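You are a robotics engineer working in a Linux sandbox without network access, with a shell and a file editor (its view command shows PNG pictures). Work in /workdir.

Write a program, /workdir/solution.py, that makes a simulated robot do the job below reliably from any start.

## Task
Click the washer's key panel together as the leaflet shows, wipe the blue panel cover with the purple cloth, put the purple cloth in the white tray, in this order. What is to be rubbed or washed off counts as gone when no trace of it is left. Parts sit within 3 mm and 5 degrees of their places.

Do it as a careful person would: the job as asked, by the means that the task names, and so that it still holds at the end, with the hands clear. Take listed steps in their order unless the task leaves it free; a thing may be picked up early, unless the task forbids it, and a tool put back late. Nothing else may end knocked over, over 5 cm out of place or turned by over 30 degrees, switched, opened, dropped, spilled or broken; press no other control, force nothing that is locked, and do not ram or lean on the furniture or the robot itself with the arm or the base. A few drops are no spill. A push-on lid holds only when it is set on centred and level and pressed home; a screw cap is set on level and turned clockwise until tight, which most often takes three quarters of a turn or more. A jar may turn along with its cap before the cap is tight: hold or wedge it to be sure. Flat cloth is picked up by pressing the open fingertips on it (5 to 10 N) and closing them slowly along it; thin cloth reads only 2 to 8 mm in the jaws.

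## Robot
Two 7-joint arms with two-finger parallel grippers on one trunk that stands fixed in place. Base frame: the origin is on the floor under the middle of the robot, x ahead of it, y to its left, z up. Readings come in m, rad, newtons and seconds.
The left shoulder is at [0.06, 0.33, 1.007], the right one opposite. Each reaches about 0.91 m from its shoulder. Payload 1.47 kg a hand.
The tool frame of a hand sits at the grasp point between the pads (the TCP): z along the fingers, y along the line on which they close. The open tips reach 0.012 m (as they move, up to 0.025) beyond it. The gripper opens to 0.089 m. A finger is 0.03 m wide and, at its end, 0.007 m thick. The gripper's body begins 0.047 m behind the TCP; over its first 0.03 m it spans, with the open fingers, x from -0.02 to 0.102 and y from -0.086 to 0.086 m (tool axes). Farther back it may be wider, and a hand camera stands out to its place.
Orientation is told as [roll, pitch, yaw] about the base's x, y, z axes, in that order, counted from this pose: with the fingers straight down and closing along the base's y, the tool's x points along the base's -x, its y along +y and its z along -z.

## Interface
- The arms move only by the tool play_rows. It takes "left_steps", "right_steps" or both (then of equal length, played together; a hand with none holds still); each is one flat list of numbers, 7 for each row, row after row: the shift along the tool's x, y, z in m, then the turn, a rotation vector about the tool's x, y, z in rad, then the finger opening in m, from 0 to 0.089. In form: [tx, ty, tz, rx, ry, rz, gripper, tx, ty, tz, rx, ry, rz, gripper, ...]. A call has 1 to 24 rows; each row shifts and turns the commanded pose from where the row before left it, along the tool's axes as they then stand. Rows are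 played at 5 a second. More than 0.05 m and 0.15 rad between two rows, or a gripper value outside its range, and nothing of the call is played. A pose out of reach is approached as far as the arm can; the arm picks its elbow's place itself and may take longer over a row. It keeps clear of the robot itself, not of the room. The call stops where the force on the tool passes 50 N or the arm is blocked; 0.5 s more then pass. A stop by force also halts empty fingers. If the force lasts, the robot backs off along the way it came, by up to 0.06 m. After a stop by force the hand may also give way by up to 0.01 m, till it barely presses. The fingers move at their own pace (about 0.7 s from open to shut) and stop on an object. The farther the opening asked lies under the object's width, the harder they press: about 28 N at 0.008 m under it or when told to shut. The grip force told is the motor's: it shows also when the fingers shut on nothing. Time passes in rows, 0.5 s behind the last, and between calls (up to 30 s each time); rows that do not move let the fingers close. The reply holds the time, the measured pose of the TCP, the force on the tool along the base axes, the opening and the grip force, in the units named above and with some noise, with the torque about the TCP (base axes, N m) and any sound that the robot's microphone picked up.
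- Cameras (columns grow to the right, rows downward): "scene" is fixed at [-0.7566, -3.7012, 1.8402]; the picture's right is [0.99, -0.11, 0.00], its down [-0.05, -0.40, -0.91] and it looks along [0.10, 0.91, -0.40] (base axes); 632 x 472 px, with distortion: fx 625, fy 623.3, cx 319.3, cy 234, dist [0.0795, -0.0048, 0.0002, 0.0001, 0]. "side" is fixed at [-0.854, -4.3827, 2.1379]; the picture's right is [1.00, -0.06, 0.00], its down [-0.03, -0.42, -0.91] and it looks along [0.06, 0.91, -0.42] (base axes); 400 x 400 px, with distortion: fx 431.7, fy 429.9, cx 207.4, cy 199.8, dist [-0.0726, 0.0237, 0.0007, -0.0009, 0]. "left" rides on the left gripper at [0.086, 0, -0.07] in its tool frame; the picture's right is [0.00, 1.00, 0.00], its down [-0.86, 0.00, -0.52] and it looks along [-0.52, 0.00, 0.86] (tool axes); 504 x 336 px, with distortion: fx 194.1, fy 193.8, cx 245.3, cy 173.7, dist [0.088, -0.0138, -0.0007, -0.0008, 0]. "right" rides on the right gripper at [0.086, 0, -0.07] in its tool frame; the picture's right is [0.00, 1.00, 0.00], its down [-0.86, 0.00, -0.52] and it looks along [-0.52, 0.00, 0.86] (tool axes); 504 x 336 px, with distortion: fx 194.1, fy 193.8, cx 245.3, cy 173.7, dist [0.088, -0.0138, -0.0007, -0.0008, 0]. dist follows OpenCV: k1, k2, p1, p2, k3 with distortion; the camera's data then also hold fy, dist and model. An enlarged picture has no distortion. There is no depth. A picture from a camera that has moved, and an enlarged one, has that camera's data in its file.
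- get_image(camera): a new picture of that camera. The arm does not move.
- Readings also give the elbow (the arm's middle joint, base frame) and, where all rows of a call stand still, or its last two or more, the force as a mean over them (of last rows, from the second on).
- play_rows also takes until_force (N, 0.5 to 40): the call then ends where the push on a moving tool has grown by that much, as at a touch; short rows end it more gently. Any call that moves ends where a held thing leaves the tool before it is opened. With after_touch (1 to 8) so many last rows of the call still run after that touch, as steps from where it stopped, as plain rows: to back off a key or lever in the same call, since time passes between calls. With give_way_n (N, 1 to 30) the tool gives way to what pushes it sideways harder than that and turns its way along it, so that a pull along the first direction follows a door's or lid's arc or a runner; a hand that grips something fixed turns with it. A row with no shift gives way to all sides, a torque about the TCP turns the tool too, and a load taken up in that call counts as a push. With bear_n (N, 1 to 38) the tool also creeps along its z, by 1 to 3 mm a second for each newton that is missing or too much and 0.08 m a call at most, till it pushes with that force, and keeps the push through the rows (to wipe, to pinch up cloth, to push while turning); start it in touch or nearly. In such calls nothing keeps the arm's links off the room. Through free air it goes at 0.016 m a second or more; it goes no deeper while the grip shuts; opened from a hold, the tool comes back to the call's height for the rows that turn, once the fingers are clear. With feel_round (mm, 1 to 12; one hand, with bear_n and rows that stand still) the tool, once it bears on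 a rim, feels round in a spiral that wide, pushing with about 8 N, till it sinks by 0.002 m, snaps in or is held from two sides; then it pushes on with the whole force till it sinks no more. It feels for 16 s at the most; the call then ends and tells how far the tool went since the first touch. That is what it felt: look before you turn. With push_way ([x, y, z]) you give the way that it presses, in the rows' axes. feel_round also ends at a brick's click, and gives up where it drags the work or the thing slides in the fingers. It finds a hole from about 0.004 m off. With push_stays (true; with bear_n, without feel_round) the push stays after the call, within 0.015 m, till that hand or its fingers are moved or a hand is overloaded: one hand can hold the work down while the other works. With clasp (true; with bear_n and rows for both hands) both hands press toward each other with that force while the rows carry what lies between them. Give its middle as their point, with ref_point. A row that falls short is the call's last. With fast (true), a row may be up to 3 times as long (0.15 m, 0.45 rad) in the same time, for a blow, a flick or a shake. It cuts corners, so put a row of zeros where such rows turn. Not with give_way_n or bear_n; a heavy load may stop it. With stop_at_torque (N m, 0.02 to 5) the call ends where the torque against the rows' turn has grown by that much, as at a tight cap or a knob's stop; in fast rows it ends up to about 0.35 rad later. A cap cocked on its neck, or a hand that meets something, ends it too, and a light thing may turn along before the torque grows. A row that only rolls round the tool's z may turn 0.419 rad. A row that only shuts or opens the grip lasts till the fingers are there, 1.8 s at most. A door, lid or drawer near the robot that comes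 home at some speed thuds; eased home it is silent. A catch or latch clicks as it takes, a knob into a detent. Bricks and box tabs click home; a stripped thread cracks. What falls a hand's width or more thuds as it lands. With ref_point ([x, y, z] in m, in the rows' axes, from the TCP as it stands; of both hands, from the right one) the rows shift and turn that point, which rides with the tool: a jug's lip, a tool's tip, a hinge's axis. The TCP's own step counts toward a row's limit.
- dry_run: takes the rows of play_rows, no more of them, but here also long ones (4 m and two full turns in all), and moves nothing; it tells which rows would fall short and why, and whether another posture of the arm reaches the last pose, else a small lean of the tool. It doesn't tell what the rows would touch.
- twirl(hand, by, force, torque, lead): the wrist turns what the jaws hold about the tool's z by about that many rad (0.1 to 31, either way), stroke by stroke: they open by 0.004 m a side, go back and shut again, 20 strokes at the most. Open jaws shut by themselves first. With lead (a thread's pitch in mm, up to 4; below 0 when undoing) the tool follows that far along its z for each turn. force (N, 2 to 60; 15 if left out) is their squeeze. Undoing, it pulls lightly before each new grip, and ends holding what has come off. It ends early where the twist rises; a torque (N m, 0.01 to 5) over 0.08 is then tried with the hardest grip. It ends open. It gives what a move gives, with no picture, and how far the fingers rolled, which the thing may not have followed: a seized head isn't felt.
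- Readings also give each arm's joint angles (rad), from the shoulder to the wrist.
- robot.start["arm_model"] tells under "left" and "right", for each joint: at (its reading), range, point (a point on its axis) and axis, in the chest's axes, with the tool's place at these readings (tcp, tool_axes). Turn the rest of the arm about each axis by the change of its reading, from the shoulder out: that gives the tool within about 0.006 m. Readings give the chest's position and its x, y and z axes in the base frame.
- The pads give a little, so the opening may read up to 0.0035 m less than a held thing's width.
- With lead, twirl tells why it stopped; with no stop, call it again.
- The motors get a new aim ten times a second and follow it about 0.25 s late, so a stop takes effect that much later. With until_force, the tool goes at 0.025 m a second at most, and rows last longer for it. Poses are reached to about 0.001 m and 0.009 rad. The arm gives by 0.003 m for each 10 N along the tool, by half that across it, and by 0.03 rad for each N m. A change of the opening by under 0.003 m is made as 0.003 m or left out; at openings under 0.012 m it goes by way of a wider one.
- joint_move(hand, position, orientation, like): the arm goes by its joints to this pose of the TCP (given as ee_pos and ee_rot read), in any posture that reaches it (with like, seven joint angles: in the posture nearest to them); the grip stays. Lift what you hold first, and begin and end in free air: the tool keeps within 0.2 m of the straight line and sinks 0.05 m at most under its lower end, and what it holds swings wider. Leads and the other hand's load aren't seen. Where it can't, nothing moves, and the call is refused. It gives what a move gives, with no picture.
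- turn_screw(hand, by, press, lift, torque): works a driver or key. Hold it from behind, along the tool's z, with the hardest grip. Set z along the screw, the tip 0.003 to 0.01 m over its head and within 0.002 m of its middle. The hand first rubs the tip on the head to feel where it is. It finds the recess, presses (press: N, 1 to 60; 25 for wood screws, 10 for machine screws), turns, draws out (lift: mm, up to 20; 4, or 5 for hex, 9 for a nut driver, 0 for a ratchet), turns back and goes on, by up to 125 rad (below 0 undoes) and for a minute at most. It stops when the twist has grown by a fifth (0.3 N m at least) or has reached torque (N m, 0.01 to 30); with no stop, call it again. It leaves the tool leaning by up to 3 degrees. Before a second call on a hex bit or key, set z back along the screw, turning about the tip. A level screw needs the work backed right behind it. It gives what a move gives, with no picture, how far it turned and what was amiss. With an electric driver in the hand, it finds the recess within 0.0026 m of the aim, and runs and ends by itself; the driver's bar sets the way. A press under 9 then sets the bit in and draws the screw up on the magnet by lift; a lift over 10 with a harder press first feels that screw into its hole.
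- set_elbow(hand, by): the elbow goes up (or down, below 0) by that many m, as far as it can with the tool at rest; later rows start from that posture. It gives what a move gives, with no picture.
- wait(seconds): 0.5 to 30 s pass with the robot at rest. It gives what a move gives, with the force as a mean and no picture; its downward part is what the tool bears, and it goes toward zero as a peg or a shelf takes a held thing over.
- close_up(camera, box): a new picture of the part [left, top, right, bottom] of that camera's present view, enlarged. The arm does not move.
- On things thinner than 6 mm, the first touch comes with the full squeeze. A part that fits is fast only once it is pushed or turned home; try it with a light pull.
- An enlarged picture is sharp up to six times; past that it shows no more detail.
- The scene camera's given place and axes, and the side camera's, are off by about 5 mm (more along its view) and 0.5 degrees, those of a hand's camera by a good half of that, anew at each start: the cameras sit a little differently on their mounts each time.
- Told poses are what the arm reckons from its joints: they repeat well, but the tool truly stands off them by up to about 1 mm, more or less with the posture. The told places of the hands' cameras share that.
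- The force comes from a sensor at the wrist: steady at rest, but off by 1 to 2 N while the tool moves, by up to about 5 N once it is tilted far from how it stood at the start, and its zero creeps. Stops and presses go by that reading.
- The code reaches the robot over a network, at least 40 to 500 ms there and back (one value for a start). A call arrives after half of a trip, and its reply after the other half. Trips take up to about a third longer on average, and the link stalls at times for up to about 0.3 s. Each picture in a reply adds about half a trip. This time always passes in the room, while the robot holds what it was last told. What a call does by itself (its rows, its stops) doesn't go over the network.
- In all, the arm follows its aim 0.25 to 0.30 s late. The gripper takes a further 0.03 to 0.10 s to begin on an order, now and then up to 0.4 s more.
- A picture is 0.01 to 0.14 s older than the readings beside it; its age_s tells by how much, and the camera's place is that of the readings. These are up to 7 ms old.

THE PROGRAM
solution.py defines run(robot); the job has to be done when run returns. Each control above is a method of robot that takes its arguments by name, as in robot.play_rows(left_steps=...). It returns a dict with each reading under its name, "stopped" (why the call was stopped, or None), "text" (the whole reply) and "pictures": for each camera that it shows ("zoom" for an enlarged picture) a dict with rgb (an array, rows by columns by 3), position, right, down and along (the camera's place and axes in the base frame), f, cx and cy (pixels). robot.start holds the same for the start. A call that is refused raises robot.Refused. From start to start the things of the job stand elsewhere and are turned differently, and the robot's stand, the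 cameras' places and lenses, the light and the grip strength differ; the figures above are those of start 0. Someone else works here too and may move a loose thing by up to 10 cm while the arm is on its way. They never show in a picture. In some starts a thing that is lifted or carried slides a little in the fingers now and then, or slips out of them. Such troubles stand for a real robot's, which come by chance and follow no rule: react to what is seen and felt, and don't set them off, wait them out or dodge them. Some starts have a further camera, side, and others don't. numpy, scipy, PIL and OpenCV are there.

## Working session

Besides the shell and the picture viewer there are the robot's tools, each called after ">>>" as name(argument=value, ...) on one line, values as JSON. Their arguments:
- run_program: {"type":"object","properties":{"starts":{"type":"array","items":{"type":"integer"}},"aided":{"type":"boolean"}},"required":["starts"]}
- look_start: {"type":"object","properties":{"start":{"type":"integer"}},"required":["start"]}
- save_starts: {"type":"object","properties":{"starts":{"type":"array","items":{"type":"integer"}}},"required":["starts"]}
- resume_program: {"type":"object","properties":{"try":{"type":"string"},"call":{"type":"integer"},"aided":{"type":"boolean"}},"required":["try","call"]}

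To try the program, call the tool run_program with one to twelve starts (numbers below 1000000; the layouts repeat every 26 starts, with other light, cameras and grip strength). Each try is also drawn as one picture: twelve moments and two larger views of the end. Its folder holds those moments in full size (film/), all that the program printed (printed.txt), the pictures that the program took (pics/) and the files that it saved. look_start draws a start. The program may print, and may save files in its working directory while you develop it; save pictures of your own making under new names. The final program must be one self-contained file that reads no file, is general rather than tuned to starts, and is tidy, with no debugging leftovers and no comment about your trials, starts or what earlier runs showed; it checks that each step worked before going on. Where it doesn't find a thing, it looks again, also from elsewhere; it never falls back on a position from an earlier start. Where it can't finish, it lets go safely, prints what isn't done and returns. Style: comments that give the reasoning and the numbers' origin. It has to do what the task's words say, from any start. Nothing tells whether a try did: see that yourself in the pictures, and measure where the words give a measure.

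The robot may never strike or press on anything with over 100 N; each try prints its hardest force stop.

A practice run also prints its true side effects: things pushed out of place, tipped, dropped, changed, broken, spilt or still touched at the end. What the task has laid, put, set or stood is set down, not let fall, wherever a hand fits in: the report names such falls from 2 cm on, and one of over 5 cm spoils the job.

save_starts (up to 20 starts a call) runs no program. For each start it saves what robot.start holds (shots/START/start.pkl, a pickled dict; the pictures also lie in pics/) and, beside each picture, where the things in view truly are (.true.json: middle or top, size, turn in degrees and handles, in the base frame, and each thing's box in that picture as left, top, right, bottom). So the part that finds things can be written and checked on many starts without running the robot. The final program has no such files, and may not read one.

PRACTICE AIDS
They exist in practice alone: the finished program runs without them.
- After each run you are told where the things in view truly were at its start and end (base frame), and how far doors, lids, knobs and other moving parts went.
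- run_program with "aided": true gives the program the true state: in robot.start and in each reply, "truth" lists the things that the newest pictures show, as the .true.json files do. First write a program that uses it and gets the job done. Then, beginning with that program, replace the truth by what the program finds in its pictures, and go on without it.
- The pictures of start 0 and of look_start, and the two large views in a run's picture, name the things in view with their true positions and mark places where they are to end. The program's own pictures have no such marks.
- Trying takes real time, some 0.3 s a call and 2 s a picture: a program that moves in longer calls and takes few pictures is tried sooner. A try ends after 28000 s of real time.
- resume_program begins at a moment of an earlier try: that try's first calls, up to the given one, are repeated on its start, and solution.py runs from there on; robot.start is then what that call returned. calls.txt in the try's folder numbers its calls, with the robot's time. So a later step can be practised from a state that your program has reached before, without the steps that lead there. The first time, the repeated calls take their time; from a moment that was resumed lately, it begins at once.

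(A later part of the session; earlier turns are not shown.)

```bash
cd /workdir && cat src/c_parts.py src/d_hand.py
```

```text
# --------------------------------------------------------------------------------- the parts
# Sizes and colours were measured in close pictures of the parts. Hues are angles in the plane of
# log(red/green) and log(blue/green); strengths allow for glare, which halves them.

class Part:
    """size: (u, v, w); face: w of the surface that shows the colour; details: the places
    worth enlarging; width: what the jaws read when they hold it."""

    def __init__(self, name, size, face, colour, shapes, details=(), width=0):
        self.name, self.size, self.face, self.colour = name, size, face, colour
        self.shapes, self.details, self.width = shapes, details, width * MM


KEYS = (10, 40, 70, 100, 133, 165)   # u of the six switches and of the holes over them
PINS = ((-172, 0), (149, 12.5))
RELAY = -22.8                        # u of the relay, the one tall block on the board
HEADER = -105                        # u of the header and of the window over it

SHELL = Part(
    "beige shell", (374, 50, 24), 20, lambda c: hue_like(c, 280, 22, 0.12),
    [Shape("light", rectangle(0, 0, 374, 50, 24)), Shape("dark", rectangle(0, 0, 368, 44, 24))]
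    + [Shape("light", circle(u, v, 6, 21.3)) for u, v in PINS],
    details=[rectangle(u, 0, 90, 64, 24) for u in (-155, 155)])

BOARD_BUT_RELAY = (
    [Shape("green", rectangle(0, 0, 360, 38, 0), rectangle(0, 0, 360, 38, 1.6)),
     Shape("not green", rectangle(HEADER, 5, 40, 6, 1.6), rectangle(HEADER, 5, 40, 6, 5),
           rectangle(HEADER, 5, 37.6, 3.6, 6.2))]
    + [Shape("not green", circle(u, v, 7.2, 1.6)) for u, v in PINS]
    + [Shape("light", rectangle(u, 0, 12.1, 12.1, 7.4)) for u in KEYS])

BOARD = Part(
    "green circuit board", (360, 38, 15), 2, lambda c: hue_like(c, 210, 18, 0.25),
    BOARD_BUT_RELAY
    + [Shape("not green", rectangle(RELAY, 0, 21.8, 21.8, 1.6), rectangle(RELAY, 0, 21.8, 21.8, 14.6))],
    width=22)

DIGITS = ([Shape("not blue", np.array([(-6.9, -6.7, 12), (2.1, -6.7, 12), (-2.4, 5.6, 12)]) * MM)]
          + [Shape("blue", rectangle(u, v, 10.5, 6.05, 12))
             for u in (-34.25, -18.7, 14.05, 31.45) for v in (-3.9, 3.85)])

DISPLAY = Part(
    "black display", (100, 28, 12), 12,
    lambda c: np.maximum(ramp(c[..., 0], -0.3, -0.5) * ramp(norm(c[..., 1:], axis=-1), 0.2, 0.1),
                         hue_like(c, 303, 14, 0.15)),
    [Shape("dark", rectangle(0, 0, 100, 28, 0), rectangle(0, 0, 100, 28, 12))] + DIGITS,
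    details=[rectangle(0, 0, 120, 50, 12)], width=28)

COVER = Part(
    "blue cover", (381, 57, 14), 14, lambda c: hue_like(c, 142, 20, 0.11),
    [Shape("blue", rectangle(0, 0, 381, 57, 14))] + [Shape("not blue", circle(u, 0, 21, 14)) for u in KEYS],
    details=[rectangle(90, 0, 215, 75, 14)], width=57)

CAP_SHAPES = [Shape("any", circle(0, 0, 18.8, 0), circle(0, 0, 20, 0.8), circle(0, 0, 20, 18.2),
                    circle(0, 0, 19.2, 18.7), circle(0, 0, 6, 20)),
              Shape("any", circle(0, 0, 19.7, 18.4))]
SILVER, RED, GREEN = (
    Part(name + " cap", (20, 20, 20), 17, colour, CAP_SHAPES, details=[rectangle(0, 0, 50, 50, 10)], width=19.5)
    for name, colour in (("silver", lambda c: pale_like(c, 0.115)),
                         ("red", lambda c: hue_like(c, 355, 18, 0.4)),
                         ("green", lambda c: hue_like(c, 215, 18, 0.35))))
CAPS = (SILVER, SILVER, SILVER, SILVER, RED, GREEN)   # hole by hole, as the leaflet shows them

TRAY = Part(
    "white tray", (235, 180, 30), 30, lambda c: pale_like(c, -0.06),
    [Shape("any", rectangle(0, 0, 235, 180, 30))])

CLOTH = Part("purple cloth", (180, 90, 6), 6, lambda c: hue_like(c, 67, 22, 0.25), [])


# ---------------------------------------------------------------------------------- the hands

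class Grip:
    """How a hand takes a part: the tool's attitude in the part's frame, the point (u, v, w) for
    the fingers' lowest edge, and the opening (mm) on the way down and for letting go."""

    def __init__(self, part, heading, tilt, point, opening, release=None):
        self.part, self.R, self.point = part, attitude(heading * DEG, tilt * DEG), np.array(point, float)
        self.opening, self.release = opening * MM, (release or opening) * MM

    def tool(self, pose):
        return pose @ fingers_at(self.point * MM, self.R, self.part.width)

    def stance(self, pose):
        """60 mm higher and a little back, the camera sees the part past the fingers. The arm
        stands nearly as it will for the grip, so its errors are the same for both."""
        tool = self.tool(pose)
        return tool.shifted(0.06 * UP - 0.025 * unit(tool.R[:, 0] * [1, 1, 0]))


class Hand:
    """One arm with its gripper, its wrist sensor and its camera."""

    def __init__(self, robot, side):
        self.robot, self.side = robot, side
        self.outward = 1 if side == "left" else -1
        self.shoulder = np.array(robot.start["chest position"]) + [0.06, 0.33 * self.outward, 0]
        self.mount, self.tint = Pose(), np.zeros(3)
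        self.table = 0.74       # a usual table's height, for the first look; then measured
        self.part = None        # what the hand holds ...
        self.held = Pose()      # ... how that sits in the tool's frame ...
        self.origin = Pose()    # ... and the tool's pose when it took it
        self.snaps = 0
        self.read(robot.start)
        self.aim, self.opening = self.pose, WIDE_OPEN

    def read(self, reply):
        turned = Rotation.from_euler("xyz", reply[self.side + "_ee_rot"]).as_matrix()
        self.pose = Pose(turned @ np.diag([-1.0, 1.0, -1.0]), reply[self.side + "_ee_pos"])
        self.gap = reply[self.side + "_finger_gap"]
        self.force = np.array(reply[self.side + "_wrist_force"])
        self.joints = reply[self.side + "_joint angles"]
        self.stopped = reply["stopped"]
        self.snaps += any("snap" in line for line in reply["text"].split("\n") if line.startswith("heard"))

    # ---- moving

    def wrist(self, tool):
        """The wrist as seen from the shoulder. By the arm's model it is 0.247 m behind the TCP
        and 0.076 m off the tool's axis, on the shoulder's side."""
        fingers = tool.R[:, 2]
        line = tool.t - 0.247 * fingers - self.shoulder
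        return line - 0.076 * unit(line - fingers * (line @ fingers))

    def spare_reach(self, tool):
        """How far the arm (0.297 + 0.351 m) is from being stretched out; below 0, do not go there.
        The last joint turns the hand about 135 degrees either way from straight ahead."""
        return 0.645 - norm(self.wrist(tool)) if abs(angles_of(tool.R)[0]) < 132 * DEG else -1.0

    def wrist_bend(self, tool):
        """The angle between forearm and fingers with the elbow up; it counts against the pose
        once the fingers rise above the forearm's line. Near 0 the wrist may flip over."""
        wrist = self.wrist(tool)
        at_wrist = np.arccos(min((0.351 ** 2 + wrist @ wrist - 0.297 ** 2) / (2 * 0.351 * norm(wrist)), 1))
        dip = at_wrist + 12.7 * DEG - np.arcsin(unit(wrist)[2])   # the forearm is cranked by 12.7 degrees
        out = unit(wrist * [1, 1, 0])
        above, aside = tool.R[:, 2] @ (np.sin(dip) * out + np.cos(dip) * UP), tool.R[:, 2] @ np.cross(UP, out)
        return np.hypot(above, aside) - 2 * max(above, 0)

    def view_of(self, point, distance, heading=0, tilt=31):
        """A pose from which the camera looks at a point, as near that tilt as the arm likes."""
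        views = [camera_over(point, distance, heading * DEG, other * DEG)
                 for other in sorted(range(-9, 52, 5), key=lambda other: abs(other - tilt))]
        return max(views, key=lambda view: (min(self.spare_reach(view), 0.005), min(self.wrist_bend(view), 0.3)))

    def rows(self, *poses, step=0.045, rest=3):
        """Rows from the present aim through some poses, halting at each so no corner is cut.

        Heading, tilt and lean change evenly, so the hand never turns round the back.
        """
        rows, last = [], self.aim
        for goal in poses:
            start, first = last, angles_of(last.R)
            change = angles_of(goal.R) - first
            count = int(np.ceil(max(norm(goal.t - start.t) / step, np.abs(change).sum() / 0.14) - 1e-6))
            for share in np.arange(1, count + 1) / max(count, 1):
                pose = Pose(attitude(*(first + share * change)), start.t + share * (goal.t - start.t))
                rows.append([*last.R.T @ (pose.t - last.t), *turn_of(last.R.T @ pose.R), self.opening])
                last = pose
            rows += self.still(1 if count and rest else 0)
        return rows + self.still(max(rest - 1, 0))

    def still(self, count):
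        return [[0, 0, 0, 0, 0, 0, self.opening]] * count

    def play(self, rows, **options):
        """Play rows; False if they were stopped. Raises Trouble when what was held is gone."""
        for first in range(0, len(rows), 24):
            batch = np.array(rows[first:first + 24], float)
            self.read(self.robot.play_rows(**{self.side + "_steps": batch.ravel().tolist()}, **options))
            for row in batch:
                self.aim = self.aim @ Pose(turn(row[3:6]), row[:3])
            if self.stopped:
                self.aim = self.pose   # a stop also sets the robot's aim to where the hand is
                break
        if self.part and not self.holds(self.part):
            name, self.part = self.part.name, None
            raise Trouble(f"the {name} slipped out of the fingers")
        return not self.stopped

    def move(self, *poses, step=0.045):
        """Move through free air, and make sure of having arrived."""
        if not self.play(self.rows(*poses, step=step)):
            if "left the tool" not in self.stopped or not self.play(self.rows(poses[-1], step=step)):
                raise Trouble(f"the {self.side} arm was stopped: {self.stopped}")
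        miss = self.pose.t - self.aim.t
        if norm(miss) > 6 * MM:
            self.aim = self.pose
            raise Trouble(f"the {self.side} arm cannot get where it should")
        # Readings are rounded and the joints stick a little: trust aim and reading by halves.
        self.aim = Pose(turn(turn_of(self.pose.R @ self.aim.R.T) / 2) @ self.aim.R, self.aim.t + miss / 2)

    def nudge(self, goal):
        """Steps under 1 mm or 0.4 degrees are lost in the joints' friction: go by a detour."""
        self.move(goal.turned(np.array([1, 1, 2]) * DEG).shifted(6 * MM * UP), goal)

    def rise(self, height, step=0.015):
        self.move(self.aim.shifted(height * UP), step=step)

    def travel(self, goal, opening=WIDE_OPEN):
        """Go with empty fingers, over all that stands on the table: the finished panel is 48 mm
        high, and the tips are up to 30 mm under the TCP."""
        def high(pose):
            return pose.shifted(UP * max(0, self.table + 0.085 - pose.t[2]))

        if not high(self.aim).near(self.aim, 5 * MM):
            self.move(high(self.aim), step=0.02)
        if abs(self.joints[2]) > 1.1 or abs(self.joints[4]) > 2:
            self.park()
        if not self.part:
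            self.opening = opening
        self.move(high(goal), goal)

    def park(self):
        """Get out of the way, and into a plain posture: with many moves the elbow drifts sideways,
        till the shoulder or the wrist flips over and comes near the end of its range."""
        if self.aim.t[2] < self.table + 0.15:   # this way of moving may sink by 0.05 m
            self.play(self.rows(Pose(self.aim.R, [*self.aim.t[:2], self.table + 0.16]), step=0.03))
        self.read(self.robot.joint_move(hand=self.side, position=[0.56, 0.28 * self.outward, self.table + 0.22],
                                        orientation=[0, 0, np.pi], like=[0, 0.1, 0, 2, 0, 1.1, 0]))
        self.aim = self.pose

    def face_forward(self):
        """Roll the hand so that its camera is on the far side, the way its last joint allows."""
        model = self.robot.start["arm_model"][self.side]
        sense = np.sign(np.dot(model["axis"][6], model["tool_axes"][2]))
        heading = angles_of(self.pose.R)[0]
        roll = min((heading, heading - np.copysign(2 * np.pi, heading)), key=lambda a: abs(self.joints[6] + sense * a))
        self.play([[0, 0, 0, 0, 0, roll / 10, self.opening]] * 10 + self.still(2))

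    # ---- feeling

    def touch(self, depth, newtons=3, step=0.002, way=-UP):
        """Advance until something pushes back; True if it did."""
        for _ in range(2):
            goal = self.aim.shifted(way * depth)
            if self.play(self.rows(goal, step=step, rest=0), until_force=newtons):
                return False
            if "left the tool" not in self.stopped:
                break
            depth = (goal.t - self.pose.t) @ way
        return True

    def give(self):
        """How the arm yields to a force at the tool (m/N), as measured by pressing on the table.

        It is soft this far out, and a push from below also bends it outward.
        """
        out = (self.pose.t - self.shoulder) * [1, 1, 0]
        softness, out = (norm(out) / 0.72) ** 1.3 * MM, unit(out)
        axes = np.array([out, np.cross(UP, out), UP])
        return softness * axes.T @ np.array([[0.6, 0, 0.33], [0, 0.7, 0], [0.33, 0, 0.97]]) @ axes

    def bear(self, newtons, zero):
        """Change the aim so that the hand presses straight down with this force."""
        missing = UP * newtons - (self.force - zero)
        self.play(self.rows(self.aim.shifted(-self.give() @ missing), step=0.003))

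    def press_home(self, top, R, levels):
        """Press a part with the closed fingertips, harder step by step, till it snaps. `top` is
        where its top belongs. True if it snapped, or lies that low from having snapped before."""
        home, before = fingers_at(top, R, 0), self.snaps
        self.travel(home.shifted(0.011 * UP), 0)
        self.play(self.still(1))
        zero = self.force
        if not self.touch(0.015, 2, 0.0006):
            return False
        self.play(self.still(3))
        height = self.pose.t[2]
        for newtons in levels:
            # The catches take within 3 mm: far more means that something else is yielding.
            if self.snaps > before or height - self.pose.t[2] > 6 * MM:
                break
            self.bear(newtons, zero)
        self.bear(1, zero)
        proud = self.pose.t[2] - home.t[2]
        self.rise(0.015)
        return self.snaps > before or abs(proud) < 1.5 * MM

    def wiggle(self, radius, twist=0.0):
        """Rub the held part round in a widening spiral with 3 N, so that it drops into its seat."""
        centre = self.aim.shifted(-self.give() @ UP * 3)
        rows, last = [], self.aim
        for a in np.linspace(0, 5 * np.pi, 21):
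            share = a / (5 * np.pi)
            pose = Pose(turn(UP * twist * share * np.sin(1.6 * a)) @ centre.R,
                        centre.t + radius * share * np.array([np.cos(a), np.sin(a), 0]))
            rows.append([*last.R.T @ (pose.t - last.t), *turn_of(last.R.T @ pose.R), self.opening])
            last = pose
        if self.play(rows + self.still(2)):
            self.play(self.rows(self.pose))   # aim at where it has come to rest: that ends the push

    # ---- holding

    def jaws(self, opening):
        self.opening = opening
        self.play(self.still(4))

    def holds(self, part):
        if part is CLOTH:
            return 1.5 * MM < self.gap < 20 * MM
        return abs(self.gap - part.width) < 3 * MM

    def take(self, pose, grip):
        """Come down round a part, feeling for anything in the way, and close on it."""
        part, tool, up = grip.part, grip.tool(pose), pose.R[:, 2]
        self.opening = grip.opening
        self.move(tool.shifted(0.024 * up))
        if self.touch(0.024, 4, 0.004, -up) and (self.pose.t - tool.t) @ up > 3 * MM:
            raise Trouble(f"the fingers met something on the way to the {part.name}")
        self.play(self.still(2))
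        self.held, self.origin = self.pose.inverse() @ pose, self.pose
        self.jaws(0)
        if not self.holds(part):
            self.jaws(grip.opening)
            raise Trouble(f"the jaws did not close on the {part.name}")
        self.part = part

    def holding(self):
        return self.pose @ self.held

    def tool_for(self, goal):
        """The tool pose that brings the held part to a pose."""
        return goal @ self.held.inverse()

    def release(self, opening):
        self.part = None
        self.jaws(opening)

    def withdraw(self):
        """After a mishap: put what is still held back where it was, and get clear."""
        try:
            if self.part:
                top = max(self.aim.t[2], self.origin.t[2]) + 0.02
                self.move(*(pose.shifted(UP * (top - pose.t[2])) for pose in (self.aim, self.origin)), step=0.02)
                self.touch(top - self.origin.t[2] + 0.005, step=0.003)
        except Trouble as trouble:
            print(trouble)
        if self.part:
            self.release(self.gap + 10 * MM)
        if self.pose.t[2] < self.table + 0.08:
            self.play(self.rows(self.aim.shifted(UP * (self.table + 0.085 - self.aim.t[2])), step=0.01))

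    # ---- looking

    def look(self, *regions):
        """A wide picture, and an enlarged one of each region (points in the base frame)."""
        picture = self.robot.get_image(camera=self.side)["pictures"][self.side]
        shots = [Shot(picture, self.gap, self.mount, self.tint)]
        size = np.array(shots[0].rgb.shape[1::-1])
        for region in regions:
            pixels = np.clip(shots[0].project(region), 0, size)
            half = np.maximum(np.ptp(pixels, axis=0) / 2, size / 12)   # sharp up to six times
            middle = np.clip((pixels.min(0) + pixels.max(0)) / 2, half, size - half)
            box = [int(value) for value in (*middle - half, *middle + half)]
            picture = self.robot.close_up(camera=self.side, box=box)["pictures"]["zoom"]
            shots.append(Shot(picture, self.gap, self.mount, self.tint))
        return shots

    def look_at(self, part, pose, *more):
        return self.look(*(pose.carry(detail) for detail in part.details), *more)
```

```bash
cd /workdir && cat src/e_find.py src/f_job.py
```

```text
# ---------------------------------------------------------------------------- finding the parts

# How far a pose may be off (mm along u, v, w; degrees about them).
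LEVEL = (10, 10, 2, 0.2, 0.2, 3)
ANYHOW = (10, 10, 10, 4, 4, 4)
# Points of the table that a hand looks at from 0.32 m, one after the other, till it finds a
# thing. Each picture takes in about 0.75 m by 0.4 m; y counts outward on that hand's side.
SURVEYS = {"left": ((0.62, 0.08), (0.72, 0.26), (0.62, -0.1), (0.76, 0.05), (0.56, 0.28)),
           "right": ((0.63, 0.23), (0.66, 0.0), (0.75, 0.2), (0.6, 0.42), (0.56, -0.12))}


def survey(hand):
    for x, y in SURVEYS[hand.side]:
        hand.travel(hand.view_of(np.array([x, y * hand.outward, hand.table]), 0.32))
        shot = hand.look()[0]
        if not hand.tint.any():
            plan = Plan(shot, hand.table)
            hand.tint = shot.tint = np.median(plan.colours[plan.seen], 0)   # most of it is table
        yield shot


def sight(part, shot, base, count=2):
    """Rough poses of a part that may lie flat at some height, best first."""
    places = Plan(shot, base + part.face * MM).matches(part, count + 2)
    return [pose.moved(w=-part.face) for score, pose in places if score > 0.3][:count]


def both_ways(pose):
    return pose, pose.turned(UP * np.pi)


def refine(part, start, shots, table):
    """Fit a part from a rough pose. One picture tells the roll of a narrow thing badly, so it is
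    taken to lie level if that explains the edges about as well."""
    fit = Fit(part.shapes, start, shots, ANYHOW, (8, 5, 3, 1.5, 0.8))
    if fit.share > 0.3 and fit.pose.slant < 15 * DEG:
        face = fit.pose.at(w=part.face)
        height = face[2] - part.face * MM
        start = Pose.flat(*face[:2], table if abs(height - table) < 5 * MM else height, fit.pose.yaw)
        level = Fit(part.shapes, start, shots, LEVEL, (3, 1.5, 0.8))
        if level.count > 0.94 * fit.count:
            level.pose = level.pose.levelled()
            return level
    return fit


def search(part, shots, table):
    """The best fit of a part anywhere in the pictures: on the table, on the jig, on the shell."""
    best = None
    for height in (0, 12, 24, 36):
        for rough in sight(part, shots[0], table + height * MM):
            for start in both_ways(rough):
                fit = refine(part, start, shots, table)
                if best is None or (fit.sure, fit.count) > (best.sure, best.count):
                    best = fit
        if best and best.sure:
            break
    return best


def find(hand, part, stance, guess=None):
    """Measure a part from close by; stance(pose) tells from where.

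    If it is not where it was last seen, look round the table for it, and come close again.
    """
    def leads():
        if guess:
            yield guess
        for shot in survey(hand):
            fit = search(part, [shot], hand.table)
            if fit and fit.share > 0.4:
                yield fit.pose

    for lead in leads():
        for _ in range(3):
            if hand.spare_reach(stance(lead)) < -4 * MM:
                break
            hand.travel(stance(lead))
            shots = hand.look_at(part, lead)
            fit = refine(part, lead, shots, hand.table)
            if not fit.sure:
                fit = search(part, shots, hand.table)
            if not (fit and fit.sure):
                break
            if fit.pose.near(lead, 12 * MM, 8 * DEG):
                return fit.pose
            lead = fit.pose
    raise Trouble(f"the {part.name} is not to be found within the {hand.side} hand's reach")


def from_above(hand, part, distance):
    return lambda pose: hand.view_of(pose.at(w=part.size[2]), distance)


def calibrate(hand):
    """Find the camera's true place on the hand (it is told up to 8 mm wrong) and the table's
    height, from five views of the cover: its outline and six holes fix its pose well."""
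    cover = next((fit.pose for shot in survey(hand) for fit in [search(COVER, [shot], hand.table)]
                  if fit and fit.sure), None)
    if not cover:
        raise Trouble("the blue cover is not to be seen")
    spot = 60 if hand.side == "left" else 130   # among the holes, toward this arm
    hand.mount, sightings = Pose(), []
    for heading, tilt in ((-80, 31), (-40, 1), (0, 21), (40, 1), (80, 31)):
        view = hand.view_of(cover.at(spot, 0, 14), 0.2, heading, tilt)
        if hand.spare_reach(view) > 0:
            hand.travel(view)
            shots = hand.look_at(COVER, cover)
            fit = Fit(COVER.shapes, cover, shots, ANYHOW, (10, 6, 3, 1.5, 0.8))
            if not fit.sure:
                fit = search(COVER, shots, hand.table)
                fit = fit and Fit(COVER.shapes, fit.pose, shots, ANYHOW, (1.5, 0.8))
            if fit and fit.sure:
                sightings.append((shots[0].told, fit))
    if len(sightings) < 4:
        raise Trouble("the cover was not seen from enough sides")
    mount, cover, miss = camera_mount(sightings)
    if miss > 5:
        raise Trouble("the views of the cover do not agree")
    hand.mount, hand.table = mount, cover.t[2]
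    hand.park()


def find_in_hand(hand, shapes, grip, shots, reaches):
    """Correct how the held part sits. Between the pads it can only slide, or turn about the line
    on which they close; if it is not where it was, those ways are tried."""
    across = np.abs(grip.R[:, 1]).round()
    along = np.cross(across, UP)
    slack = np.r_[4 - 3 * across, 1.2 + 2 * across]
    expected, best = hand.holding(), None
    changes = [(a, b, c) for a in (0, -4, 4, -9, 9) for b in (0, -3, -7, 3) for c in (0, -4, 4)]
    for tip, drop, slide in sorted(changes, key=norm):
        start = expected.turned(across * tip * DEG, grip.point).moved(*(drop * UP + slide * along))
        fit = Fit(shapes, start, shots, slack, reaches, grip.point)
        if best is None or fit.share > best.share:
            best = fit
        if best.sure and best.share > 0.68:
            break
    if not best.sure:
        raise Trouble(f"the {hand.part.name} is not seen in the fingers as it should be")
    hand.held = hand.pose.inverse() @ best.pose


# ------------------------------------------------------------------------------------ the job

# The board is thin and fits the shell closely, so it is carried by its relay.
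BOARD_GRIP = Grip(BOARD, 90, 15, (RELAY, -12.5, 3.6), 30)
# The fingers go into the shell with the display: 28 + 2 * 7 of 44 mm leave them 1 mm to open.
DISPLAY_GRIP = Grip(DISPLAY, 0, 20, (-5, 0, 7), 45, release=28.6)
# Tilted along the cover, the left hand reaches the shell and its camera sees the holes.
COVER_GRIP = Grip(COVER, 0, 30, (-35, 0, 2), 75)
# 24 degrees bring the first hole within the right hand's reach. Next to a fitted cap there are
# 10 mm for a finger.
CAP_GRIPS = {cap: Grip(cap, 0, 24, (-4, 0, 8.5), 32, release=22.5) for cap in CAPS}

# Heights of the undersides when home: w of the shell, of the board, of the shell, of the cover.
BOARD_SEAT, DISPLAY_SEAT, COVER_SEAT, CAP_SEAT = 8.5, 2, 13.5, 3


def lower_into_seat(hand, grip, shapes, hover, entered, reaches=(5, 3, 1.5, 0.8)):
    """Line the held part up at the hover pose and lower it till it is `entered` mm under it.

    The fits have about 0.6 mm of play. A part that stops short stands on a rim or a pin: it is
    rubbed round till it drops in, and else lifted and lined up anew.
    """
    part = hand.part
    ends = np.array([(-0.5, 0, 0), (0.5, 0, 0)]) * part.size[0] * MM

    def sunk():
        return -hover.place_of(hand.holding().t)[2]

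    for _ in range(3):
        for looks in range(4):
            find_in_hand(hand, shapes, grip, hand.look_at(part, hand.holding()), reaches)
            off = hand.holding().carry(ends) - hover.carry(ends)
            if looks == 3 or norm(off[:, :2], axis=1).max() < 0.7 * MM and abs(off[:, 2]).max() < 1.5 * MM:
                break
            if norm(turn_of(hand.tool_for(hover).R.T @ (hover.R @ grip.R))) > 8 * DEG:
                raise Trouble(f"the {part.name} has turned in the fingers")
            hand.nudge(hand.tool_for(hover))
        hand.touch((entered + 8) * MM)
        if sunk() < entered:
            hand.wiggle(2 * MM, 0.5 * DEG)
            hand.touch((entered + 8 - sunk()) * MM)
        if sunk() >= entered:
            return hand.release(grip.release)
        hand.rise(sunk() * MM, 0.004)
    raise Trouble(f"the {part.name} does not go into its seat")


def carry(hand, *goals):
    """Lift the held part straight to the height of the first goal, and take it through them."""
    tools = [hand.tool_for(goal) for goal in goals]
    hand.move(hand.aim.shifted(UP * max(tools[0].t[2] - hand.aim.t[2], 0.012)), *tools, step=0.02)


def free_spot(hand, spots, half_length, half_width):
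    """Of some (pose, merit) pairs, the best one with bare table under a rectangle round it."""
    middle = np.mean([pose.t for pose, _ in spots], 0)
    hand.travel(hand.view_of(middle, 0.3))
    plan = Plan(hand.look()[0], hand.table)
    room = plan.room()
    u, v = np.meshgrid(np.linspace(-1, 1, 21) * half_length, np.linspace(-1, 1, 13) * half_width)
    patch = np.column_stack([u.ravel(), v.ravel(), 0 * u.ravel()]) * MM

    def merit(spot):
        clear = room[plan.cells(spot[0].carry(patch))]
        return spot[1] + min(clear.min(), 0.012) - (clear == 0).mean()

    return max(spots, key=merit)[0]


def rests_in(pose, seat, proud, angle):
    """Whether a part is in its seat, at most so many mm too high and degrees askew."""
    u, v, w = seat.place_of(pose.t)
    return np.hypot(u, v) < 2.5 and -3 < w < proud and pose.near(seat, 1, angle * DEG)


class Job:
    def __init__(self, robot):
        self.left, self.right = Hand(robot, "left"), Hand(robot, "right")
        self.shell = self.board = self.display = self.cover = self.tray = None   # as last seen

    def insist(self, step, *args):
        """Do a step. Each one begins by looking, so after a mishap it can simply start over."""
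        for tries_left in range(7, -1, -1):
            try:
                return step(*args)
            except (Trouble, self.left.robot.Refused) as trouble:
                for hand in (self.left, self.right):
                    hand.withdraw()
                if not tries_left:
                    raise Trouble(trouble)
                print(f"  {trouble}: once more")

    def prepare(self):
        for hand in (self.left, self.right):
            hand.face_forward()
        self.insist(self.right.park)
        for hand in (self.left, self.right):
            self.insist(calibrate, hand)

    def measure_shell(self):
        """The shell has a millimetre of play in its jig, so it is measured anew for each part."""
        hand, stance = self.left, from_above(self.left, SHELL, 0.18)
        if not self.shell:
            self.shell = find(hand, SHELL, stance).levelled()
            return
        hand.travel(stance(self.shell))
        fit = Fit(SHELL.shapes, self.shell, hand.look_at(SHELL, self.shell), LEVEL, (3, 1.5, 0.8))
        if fit.sure:   # else a part lies on it
            self.shell = fit.pose.levelled()

    # ---- the board

    def fit_board(self):
        hand = self.left
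        self.measure_shell()
        seat = self.shell.moved(w=BOARD_SEAT)
        board = find(hand, BOARD, BOARD_GRIP.stance)
        if not rests_in(board, seat, 2.5, 1.5):
            hand.take(board, BOARD_GRIP)
            hover = self.shell.moved(w=28)   # 4 mm over the rim
            carry(hand, hover.moved(w=5), hover)
            lower_into_seat(hand, BOARD_GRIP, BOARD_BUT_RELAY, hover, 15)   # on the pins it has sunk 7
            board = find(hand, BOARD, BOARD_GRIP.stance, seat)
            if not rests_in(board, seat, 2.5, 1.5):
                raise Trouble("the board does not lie down on its pins")
        self.board = board.levelled()

    # ---- the display

    def hand_over_display(self):
        """Only the left hand reaches the header: the right one lays the display where both reach."""
        hand = self.right
        self.left.park()
        spots = [Pose.flat(x, y, hand.table, self.shell.yaw + swing * DEG)
                 for x in np.arange(0.54, 0.7, 0.005) for y in np.arange(-0.1, 0.08, 0.015)
                 for swing in (0, -10, 10)]
        spots = [(spot, min(self.left.spare_reach(DISPLAY_GRIP.stance(spot)) - 0.02, 0)
                  - 0.02 * norm(spot.t - self.shell.t)) for spot in spots]
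        upright = Grip(DISPLAY, 180, 0, (12, 0, 2), 45)
        spots = [spot for spot in spots if hand.spare_reach(upright.stance(spot[0])) > 0.01]
        spot = free_spot(hand, spots, 55, 32)
        display = find(hand, DISPLAY, from_above(hand, DISPLAY, 0.17))
        # Pads flat on its sides if the arm's length allows; a lean rolls it a little in the jaws.
        ways = [(Grip(DISPLAY, heading, tilt, (12, 0, 2 + 0.4 * abs(lean)), 45), display.turned([lean * DEG, 0, 0], (0, 0, 6)), lean)
                for heading in (180, 0) for tilt in (10, 0, 20, -8) for lean in (0, -4, 4, -8, 8, -12, 12)]

        def merit(way):
            reach = min(hand.spare_reach(way[0].tool(pose).shifted(UP * height))
                        for pose in (way[1], spot) for height in (0, 0.05))
            return min(reach, 0.004) - abs(way[2]) * 0.0004

        grip, display, _ = max(ways, key=merit)
        hand.travel(grip.tool(display).shifted(0.05 * UP), grip.opening)
        hand.take(display, grip)
        before = Pose.flat(min(spot.t[0], self.shell.t[0] - 0.09), min(display.t[1], self.shell.t[1] - 0.26), hand.table, spot.yaw)
        carry(hand, before.moved(w=40), spot.moved(w=40), spot.moved(w=10))   # over the caps, round the shell's end
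        if not hand.touch(0.016) or hand.holding().t[2] > hand.table + 6 * MM:
            raise Trouble("the display cannot be set down")
        hand.release(grip.release)
        self.display = spot
        hand.park()

    def display_on_header(self):
        """Measure the board round its header, and tell whether the display lies there."""
        hand = self.left
        hand.travel(DISPLAY_GRIP.stance(self.board.moved(HEADER - 30, 0, 8)))
        shots = hand.look(self.board.carry(rectangle(HEADER, 0, 130, 60, 8)))
        digits = Fit(DIGITS, self.board.moved(HEADER, 0, DISPLAY_SEAT + 1), shots, (4, 4, 3, 0.5, 1, 2))
        if digits.sure:
            return rests_in(digits.pose, self.board.moved(HEADER, 0, DISPLAY_SEAT), 3.5, 4)
        board = Fit(BOARD.shapes, self.board, shots, LEVEL, (3, 1.5, 0.8))
        if board.sure:
            self.board = board.pose.levelled()
        return False

    def fit_display(self):
        hand = self.left
        if not self.display:
            self.hand_over_display()
        if not self.display_on_header():
            guess, self.display = self.display, None
            self.display = find(hand, DISPLAY, DISPLAY_GRIP.stance, guess)
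            hand.take(self.display, DISPLAY_GRIP)
            hover = self.board.moved(HEADER, 0, DISPLAY_SEAT + 17)   # 3 mm over the shell's rim
            carry(hand, hover.moved(w=5), hover)
            lower_into_seat(hand, DISPLAY_GRIP, DIGITS, hover, 13.8)
            hand.rise(0.014, 0.002)
        top = self.board.at(HEADER, 0, DISPLAY_SEAT + 12)
        if not hand.press_home(top, self.board.R @ DISPLAY_GRIP.R, (8, 14, 18, 22, 26)):   # takes 15 to 20 N
            raise Trouble("the display does not snap on the header")
        if not self.display_on_header():
            raise Trouble("the display is not seen on its header")

    # ---- the cover

    def fit_cover(self):
        hand = self.left
        self.measure_shell()
        seat = self.shell.moved(w=COVER_SEAT)
        self.cover = find(hand, COVER, COVER_GRIP.stance, self.cover)
        if not rests_in(self.cover, seat, 5, 1.5):
            hand.take(self.cover, COVER_GRIP)
            hover = self.shell.moved(w=29)   # the display stands about level with the rim, at 24
            carry(hand, hover.moved(w=5), hover)
            self.cover = seat
            lower_into_seat(hand, COVER_GRIP, COVER.shapes, hover, 10)
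        top = seat.at(-12, 0, 14)   # near the middle, beside the first hole
        if not hand.press_home(top, seat.R @ COVER_GRIP.R, (8, 15, 19, 23, 27, 31)):   # takes up to 24 N
            raise Trouble("the cover does not snap on")
        self.cover = find(hand, COVER, COVER_GRIP.stance, seat)
        if not rests_in(self.cover, seat, 2.5, 1):
            raise Trouble("the cover does not sit on the shell")
        hand.park()

    # ---- the caps

    def caps_in_holes(self):
        """For each hole, whether a cap of the right colour stands in it."""
        hand = self.right
        hand.travel(hand.view_of(self.cover.at(90, 0, 14), 0.2))
        shots = hand.look_at(COVER, self.cover)
        cover = Fit(COVER.shapes, self.cover, shots, (3, 3, 1, 0.2, 0.2, 0.3), (3, 1.5, 0.8))
        if cover.share < 0.4:
            raise Trouble("the cover is not seen on the shell")
        self.cover, found = cover.pose.levelled(), []
        for u, part in zip(KEYS, CAPS):
            seat = self.cover.moved(u, 0, CAP_SEAT)
            colour = part.colour(shots[1].colours(seat.carry(circle(0, 0, 15, 20))[None])).mean()
            fit = Fit(part.shapes[1:], seat.moved(w=2), shots[1:], (1, 1, 3, 0.05, 0.05, 0.05), (1.5, 0.8))
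            log('CAPCHECK', u, round(colour, 2), round(fit.share, 2), seat.place_of(fit.pose.t).round(1))
            found.append(colour > 0.4 and fit.share > 0.6)
        return found

    def find_cap(self, part, hole):
        hand = self.right
        fitted = [self.cover.at(u, 0, 14) for u in KEYS[:hole]]
        for shot in survey(hand):
            for lead in sight(part, shot, hand.table, 8):
                if any(norm((lead.t - key)[:2]) < 0.02 for key in fitted) or lead.t[0] > 0.88:
                    continue
                lead = max((Pose.flat(*lead.t, heading * DEG) for heading in range(0, -91, -15)),
                           key=lambda way: min(hand.wrist_bend(CAP_GRIPS[part].tool(way)), 0.3))
                hand.travel(CAP_GRIPS[part].stance(lead))
                shots = hand.look_at(part, lead)
                fit = Fit(part.shapes, lead, shots[1:], (5, 5, 0.3, 0.05, 0.05, 0.05))
                if fit.sure and fit.share > 0.75:
                    return fit.pose.levelled(), shots[0]
        raise Trouble(f"no {part.name} is to be found")

    def take_cap(self, hole):
        hand, part = self.right, CAPS[hole]
        cap, shot = self.find_cap(part, hole)
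        plan = Plan(shot, cap.t[2] + 0.01)
        room = plan.room(cap.t, 0.017)
        fingers = np.array([(u, side * v, 0) for u in range(-10, 24, 3) for v in (19, 24) for side in (1, -1)]) * MM

        def merit(way):
            tool = CAP_GRIPS[part].tool(way)
            return (min(hand.spare_reach(tool), 0), min(room[plan.cells(way.carry(fingers))].min(), 0.004),
                    min(hand.wrist_bend(tool), 0.25))

        cap = max((cap.turned(UP * swing * DEG) for swing in (0, -20, 20, -40, 40, -60, 60, 80, 100)), key=merit)
        hand.take(cap, CAP_GRIPS[part])

    def insert_cap(self, hole):
        hand, part, u = self.right, CAPS[hole], KEYS[hole]
        front = self.cover.at(u, -55, 22)
        carry(hand, Pose.flat(*front), Pose.flat(*self.cover.at(u, 0, 23)))
        shots = hand.look_at(part, hand.holding(), self.cover.carry(rectangle(u + 15, 0, 140, 70, 14)))
        cover = Fit(COVER.shapes[:1] + COVER.shapes[1 + hole:], self.cover, shots[::2], (3, 3, 1, 0.2, 0.2, 0.3), (4, 2, 1.2, 0.8))
        if cover.share < 0.5:
            raise Trouble("the cover is not seen under the cap")
        self.cover = cover.pose.levelled()
        find_in_hand(hand, part.shapes, CAP_GRIPS[part], shots[1:2], (2, 1.2, 0.6))
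        hover = Pose.flat(*self.cover.at(u, 0, 17))
        hand.move(hand.tool_for(hover), step=0.006)
        depth = 10.5 * MM
        if hand.touch(depth, step=0.0015) and hand.holding().t[2] > hover.t[2] - 6 * MM:
            hand.wiggle(2.5 * MM)
            hand.touch(depth - (hover.t[2] - hand.holding().t[2]), step=0.0015)
        if hand.holding().t[2] > hover.t[2] - 6 * MM:
            raise Trouble(f"the {part.name} does not go into its hole")
        hand.release(CAP_GRIPS[part].release)
        hand.rise(0.022, 0.006)

    def fit_cap(self, hole):
        if not self.caps_in_holes()[hole]:
            self.take_cap(hole)
            self.insert_cap(hole)
        top = self.cover.at(KEYS[hole], 0, CAP_SEAT + 20)
        if not self.right.press_home(top, CAP_GRIPS[CAPS[hole]].R, (5, 9, 13, 17, 21, 25)):   # takes 8 to 12 N
            raise Trouble(f"the {CAPS[hole].name} does not snap")

    def check_caps(self):
        if not all(self.caps_in_holes()):
            raise Trouble("not all caps are seen in their holes")
        self.right.park()

    # ---- the cloth

    def find_cloth(self, shot, height):
        plan = Plan(shot, height)
        count, labels, stats, _ = cv2.connectedComponentsWithStats(
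            ((CLOTH.colour(plan.colours) > 0.5) & plan.seen).astype(np.uint8))
        if count < 2 or stats[1:, cv2.CC_STAT_AREA].max() < 300:
            return None
        return plan.points[labels == 1 + np.argmax(stats[1:, cv2.CC_STAT_AREA])]

    def take_cloth(self):
        hand = self.left
        points = next((p for shot in survey(hand) for p in [self.find_cloth(shot, hand.table)] if p is not None), None)
        if points is None:
            raise Trouble("the purple cloth is not to be found")
        for _ in range(2):
            hand.travel(hand.view_of(points.mean(0), 0.2, -60))
            points = self.find_cloth(hand.look()[0], hand.table + 0.006)
            if points is None:
                raise Trouble("the purple cloth is no longer there")
        middle = points.mean(0)
        length = np.linalg.svd(points[:, :2] - middle[:2], full_matrices=False)[2][0]
        R = attitude((np.arctan2(length[1], length[0]) + 35 * DEG) % np.pi - 125 * DEG)
        hand.travel(fingers_at(middle + 0.03 * UP, R, 0.06), 0.06)
        hand.touch(0.04, 3, 0.003)
        hand.origin = hand.pose
        hand.play(hand.still(6), bear_n=7)
        hand.opening = 0
        hand.play([[0, 0, 0, 0, 0, 0, gap] for gap in np.linspace(0.057, 0, 20)] + hand.still(3), bear_n=7)
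        hand.aim = hand.pose
        hand.play(hand.rows(hand.aim.shifted(0.03 * UP), step=0.01))
        hand.aim = hand.pose
        if not hand.holds(CLOTH):
            raise Trouble("the fingers did not get hold of the cloth")
        hand.part = CLOTH
        hand.rise(0.11, 0.02)

    def wipe(self):
        hand = self.left
        if not hand.part:
            hand.travel(hand.view_of(self.cover.at(HEADER, 0, 14), 0.18, -90))
            hand.look(self.cover.carry(rectangle(HEADER, 0, 170, 62, 14)))
            self.take_cloth()
        R = attitude(self.cover.yaw, 25 * DEG)

        def over(u, v, w):
            return fingers_at(self.cover.at(u, v, w), R, hand.gap)

        for lanes in ((1,), (12, -10)):
            hand.move(over(HEADER, 0, 115), over(HEADER, 0, 40), step=0.02)
            zero = hand.force
            if not hand.touch(0.03):
                raise Trouble("the cloth does not meet the cover")
            hand.play(hand.still(2))
            for v in lanes:
                hand.bear(6, zero * [0, 0, 1] + hand.force * [1, 1, 0])
                stroke = [over(u, v, 0) for u in (-168, -42) * 2]
                hand.play(hand.rows(*(Pose(R, [*pose.t[:2], hand.aim.t[2]]) for pose in stroke), step=0.012))
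            hand.move(over(-42, 0, 115), over(-215, 0, 125), step=0.02)
            hand.look(self.cover.carry(rectangle(HEADER, 0, 170, 62, 14)))

    def stow_cloth(self):
        hand = self.left
        hand.move(hand.view_of(np.array([0.84, 0.33, hand.table]), 0.3), step=0.03)
        shot = hand.look()[0]
        rough = sight(TRAY, shot, hand.table, 1)
        if not rough:
            raise Trouble("the white tray is not to be seen")
        tray = Pose.flat(*rough[0].t, wrap(2 * rough[0].yaw) / 2)
        R = attitude(tray.yaw, 30 * DEG)
        hand.move(*(fingers_at(tray.at(-5, v, w), R, hand.gap) for v, w in ((10, 125), (10, 85), (-40, 25))), step=0.015)
        hand.touch(0.022, 2)
        hand.release(0.045)
        hand.rise(0.1)
        hand.travel(hand.view_of(tray.t, 0.27))
        hand.look()
        hand.park()


def run(robot):
    job = Job(robot)
    steps = [("the board on its pins", job.fit_board), ("the display on its header", job.fit_display),
             ("the cover on the shell", job.fit_cover)]
    steps += [(f"the {cap.name} in hole {hole + 1}", lambda hole=hole: job.fit_cap(hole)) for hole, cap in enumerate(CAPS)]
    steps += [("the check of the caps", job.check_caps), ("the cover wiped", job.wipe), ("the cloth in the tray", job.stow_cloth)]
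    try:
        job.prepare()
        while steps:
            job.insist(steps[0][1])
            print("Done:", steps.pop(0)[0])
    except Trouble as trouble:
        print(f"Giving up: {trouble}. Not done: {', '.join(name for name, _ in steps)}.")
```

```bash
cd /workdir && cat dev/debug.py dev/lg.sh dev/lib.py dev/pics.py; ls dev runs | head -120; nproc
```

```text
# ======================= development wrapper (not part of the final program) =======================
import pickle, sys, os, builtins, traceback
np.set_printoptions(suppress=True, linewidth=200, precision=2)
_LOG = open('log.txt', 'w'); _STATE = dict(t=0, n=0, pic=0, truth=[], calls=0)
def log(*a): print(f"{_STATE['calls']:4d} {_STATE['t']:6.1f}", *a, file=_LOG, flush=True) if False else builtins.print(f"{_STATE['calls']:4d} {_STATE['t']:6.1f}", *a, file=_LOG, flush=True)
def print(*a): builtins.print(f"[{_STATE['t']:.0f}]", *a); log('#####', *a)
def show(p): return f"{(p.t*1000).round(1)} {np.degrees(Rotation.from_matrix(p.R).as_euler('xyz')).round(1)}"
def _caller(skip=('play', 'move', '_play', '_fit', '_look', 'look_at', '<genexpr>', '<listcomp>', 'wrapped')):
    f = sys._getframe(2); names = []
    while f and len(names) < 2:
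        if f.f_code.co_name not in skip: names.append(f.f_code.co_name)
        f = f.f_back
    return '<'.join(names)
_read0 = Hand.read
def _read(self, r):
    _read0(self, r); _STATE['t'] = r['time']; self.reply = r
    if r.get('truth'): _STATE['truth'] = r['truth']
Hand.read = _read
_play0 = Hand.play
def _play(self, rows, **k):
    who = _caller()
    try: return _play0(self, rows, **k)
    finally:
        notes = [(l[:17] if 'as much as' in l else l[:260]) for l in self.reply['text'].split('\n') if not l.startswith(('left_', 'right_', 'chest', 'time', 'head pan')) and 'joints allow' not in l]
        a = np.degrees(angles_of(self.pose.R)).round(1)
        log(f"{self.side[0].upper()} {who} n={len(rows)} p={(self.pose.t*1000).round(1)} a={a} d={((self.pose.t-self.aim.t)*1000).round(1)} gap={self.gap*1000:.1f} F={self.force} q={np.array(self.reply[self.side+'_joint angles']).round(1)} e={self.reply[self.side+'_elbow'][1]:.2f}", *notes)
Hand.play = _play
_look0 = Hand.look
os.makedirs('shots', exist_ok=True)
def _look(self, *regions):
    shots = _look0(self, *regions); _STATE['pic'] += 1
    for s in shots: s.number = _STATE['pic']
    pickle.dump(dict(pics=[s.picture for s in shots], gap=self.gap, mount=(self.mount.R, self.mount.t), tint=self.tint, table=self.table, side=self.side, who=_caller(),
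                     tool=(self.pose.R, self.pose.t), held=(self.held.R, self.held.t), part=self.part and self.part.name), open(f"shots/{_STATE['pic']:03d}.pkl", 'wb'))
    log(f"PIC {_STATE['pic']} {self.side} {_caller()}", [s.rgb.shape[:2] for s in shots[1:]])
    return shots
Hand.look = _look
_shot0 = Shot.__init__
def _shot(self, picture, *a): _shot0(self, picture, *a); self.picture = picture
Shot.__init__ = _shot
_fit0 = Fit.__init__
def _fit(self, shapes, start, shots, *a, **k):
    _fit0(self, shapes, start, shots, *a, **k)
    name = next((p.name for p in (SHELL, BOARD, DISPLAY, COVER, SILVER, TRAY) if p.shapes is shapes), 'other').split()[-1]
    log(f"   fit {name} {_caller()} {show(self.pose)} moved {show(start.inverse() @ self.pose)} share {self.share:.2f} weak {self.weakest:.2f} n {self.count}")
Fit.__init__ = _fit
_mount0 = camera_mount
def camera_mount(s):
    m, c, miss = _mount0(s); log('MOUNT', show(m), 'cover', show(c), 'miss', round(miss, 2), len(s)); return m, c, miss
class _Counted:
    def __init__(s, robot): s._r = robot
    def __getattr__(s, n):
        v = getattr(s._r, n)
        if n in ('start', 'Refused') or not callable(v): return v
        def wrapped(**k): _STATE['calls'] += 1; return v(**k)
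        return wrapped
_insist0 = Job.insist
def _insist(self, step, *a):
    r = _insist0(self, step, *a)
    pickle.dump({k: (lambda v: ('pose', v.R, v.t) if isinstance(v, Pose) else v)(v) for k, v in
                 {**{k: v for k, v in self.__dict__.items() if not isinstance(v, Hand)},
                  **{f'{h.side}.{k}': getattr(h, k) for h in (self.left, self.right) for k in ('mount', 'tint', 'table', 'opening')}}.items()}, open(f"state_{_STATE['calls']}.pkl", 'wb'))
    return r
Job.insist = _insist
_run0 = run
def run(robot): _run0(_Counted(robot))
#!/bin/bash
# lg.sh RUN FROM TO [width]: the log between two robot times, fits of searches left out
awk -v a=$2 -v b=$3 '$2>=a && $2<=b' /workdir/runs/$1*/log.txt | grep -v "refine<search" | awk '/find_in_hand/{n++; if(n>3) next} !/find_in_hand/{n=0} {print}' | sed 's/  */ /g; s/\[ /[/g; s/ q=\[[^]]*\]//; s/ (right hand)//; s/ (left hand)//' | cut -c1-${4:-210}
import pickle, glob, time, sys, os
for f in sorted(glob.glob('/workdir/src/*.py')): exec(open(f).read())
np.set_printoptions(suppress=True, linewidth=220, precision=2)
def show(p): return f"{(p.t*1000).round(1)} {np.degrees(Rotation.from_matrix(p.R).as_euler('xyz')).round(1)}"
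def R_(run): return glob.glob(f'/workdir/runs/{run}*')[0]
class Pic:
    def __init__(s, run, n):
        d = pickle.load(open(f'{R_(run)}/shots/{n:03d}.pkl', 'rb')); s.__dict__.update(d)
        s.shots = [Shot(p, d['gap'], Pose(*d['mount']), d['tint']) for p in d['pics']]
        s.tool, s.held = Pose(*d['tool']), Pose(*d['held']); s.expected = s.tool @ s.held
def features(shapes, pose, shots):
    out = {}
    for sh in shots:
        e = find_edges(shapes, pose, sh, 0.8*MM)
        if not e: continue
        miss = ((sh.project(pose.carry(e[0])) - e[1]) * e[2]).sum(1) / e[3]
        met = (e[4] > 0) & (abs(miss) < np.maximum(0.4*MM, 0.6/e[3]))
        for k in set(e[5]): out.setdefault(int(k), []).extend(zip(met[e[5] == k], miss[e[5] == k]*1000))
    return {k: (len(v), round(float(np.mean([a for a, b in v])), 2), round(float(np.median([b for a, b in v])), 2)) for k, v in sorted(out.items())}
def draw(shot, shapes=(), pose=None, k=1.5, w=None):
    if w: k = w/shot.rgb.shape[1]
    im = cv2.resize(shot.rgb.astype(np.uint8)[:, :, ::-1], None, fx=k, fy=k, interpolation=cv2.INTER_CUBIC)
    for sh in shapes:
        P, _ = sh.outline(pose.inverse().carry(shot.pose.t)); W = pose.carry(P)
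        for (u, v), ok in zip(shot.project(W), shot.sees(W)):
            if abs(u) < 2000 and abs(v) < 2000: cv2.circle(im, (int(round(((u+.5)*k-.5)*8)), int(round(((v+.5)*k-.5)*8))), 5, (0, 255, 255) if ok else (0, 0, 255), -1, cv2.LINE_AA, 3)
    return im
def sheet(ims, cols=3, w=504, out='/workdir/pics/a.png', labels=None):
    h = int(w*2/3); cs = []
    for i, im in enumerate(ims):
        k = min(w/im.shape[1], h/im.shape[0]); im = cv2.resize(im, None, fx=k, fy=k, interpolation=cv2.INTER_AREA if k < 1 else cv2.INTER_CUBIC)[:h, :w]
        c = np.zeros((h, w, 3), np.uint8); c[:im.shape[0], :im.shape[1]] = im
        if labels: cv2.putText(c, str(labels[i]), (4, 16), 0, 0.5, (0, 255, 255), 1)
        cs.append(c)
    while len(cs) % cols: cs.append(np.zeros_like(cs[0]))
    cv2.imwrite(out, np.vstack([np.hstack(cs[i:i+cols]) for i in range(0, len(cs), cols)]))
"pics.py RUN N[.k] ... [cols=3] [w=504]: contact sheet of the program's pictures"
exec(open('/workdir/dev/lib.py').read())
opt = dict(a.split('=') for a in sys.argv[1:] if '=' in a); args = [a for a in sys.argv[1:] if '=' not in a]; ims = []; labels = []
for a in args:
    if 'start' in a: run = a; continue
    n, _, k = a.partition('.'); p = Pic(run, int(n))
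    for i, s in enumerate(p.shots):
        if k == '' or int(k) == i: ims.append(draw(s, k=1)); labels.append(f'{run[-6:]} {n}.{i} {p.who}')
sheet(ims, int(opt.get('cols', 3)), int(opt.get('w', 504)), labels=labels)
dev:
base.py
comp.py
debug.py
dims.py
ex1.py
ex10.py
ex11.py
ex12.py
ex13.py
ex2.py
ex20.py
ex3.py
ex4.py
ex5.py
ex6.py
ex7.py
ex8.py
ex9.py
hand.py
hand_old.py
kin.py
lg.sh
lib.py
mounts006.pkl
ortho.py
pics.py
sheet.py
t1.py
t10.py
t2.py
t3.py
t4.py
t5.py
t6.py
t7.py
t8.py
t9.py
vis.py

runs:
002_start1
004_start0
005_start0
006_start1
007_start1
008_start1
009_start1
010_start1
011_start1
012_start1
013_start1
014_start1
015_start1
016_start1
017_start26
017_start27
018_start28
018_start29
018_start30
018_start31
018_start32
018_start33
018_start34
018_start35
018_start36
018_start37
019_start30
020_start30
021_start30
021_start31
021_start32
022_start30
023_start30
023_start31
2
```

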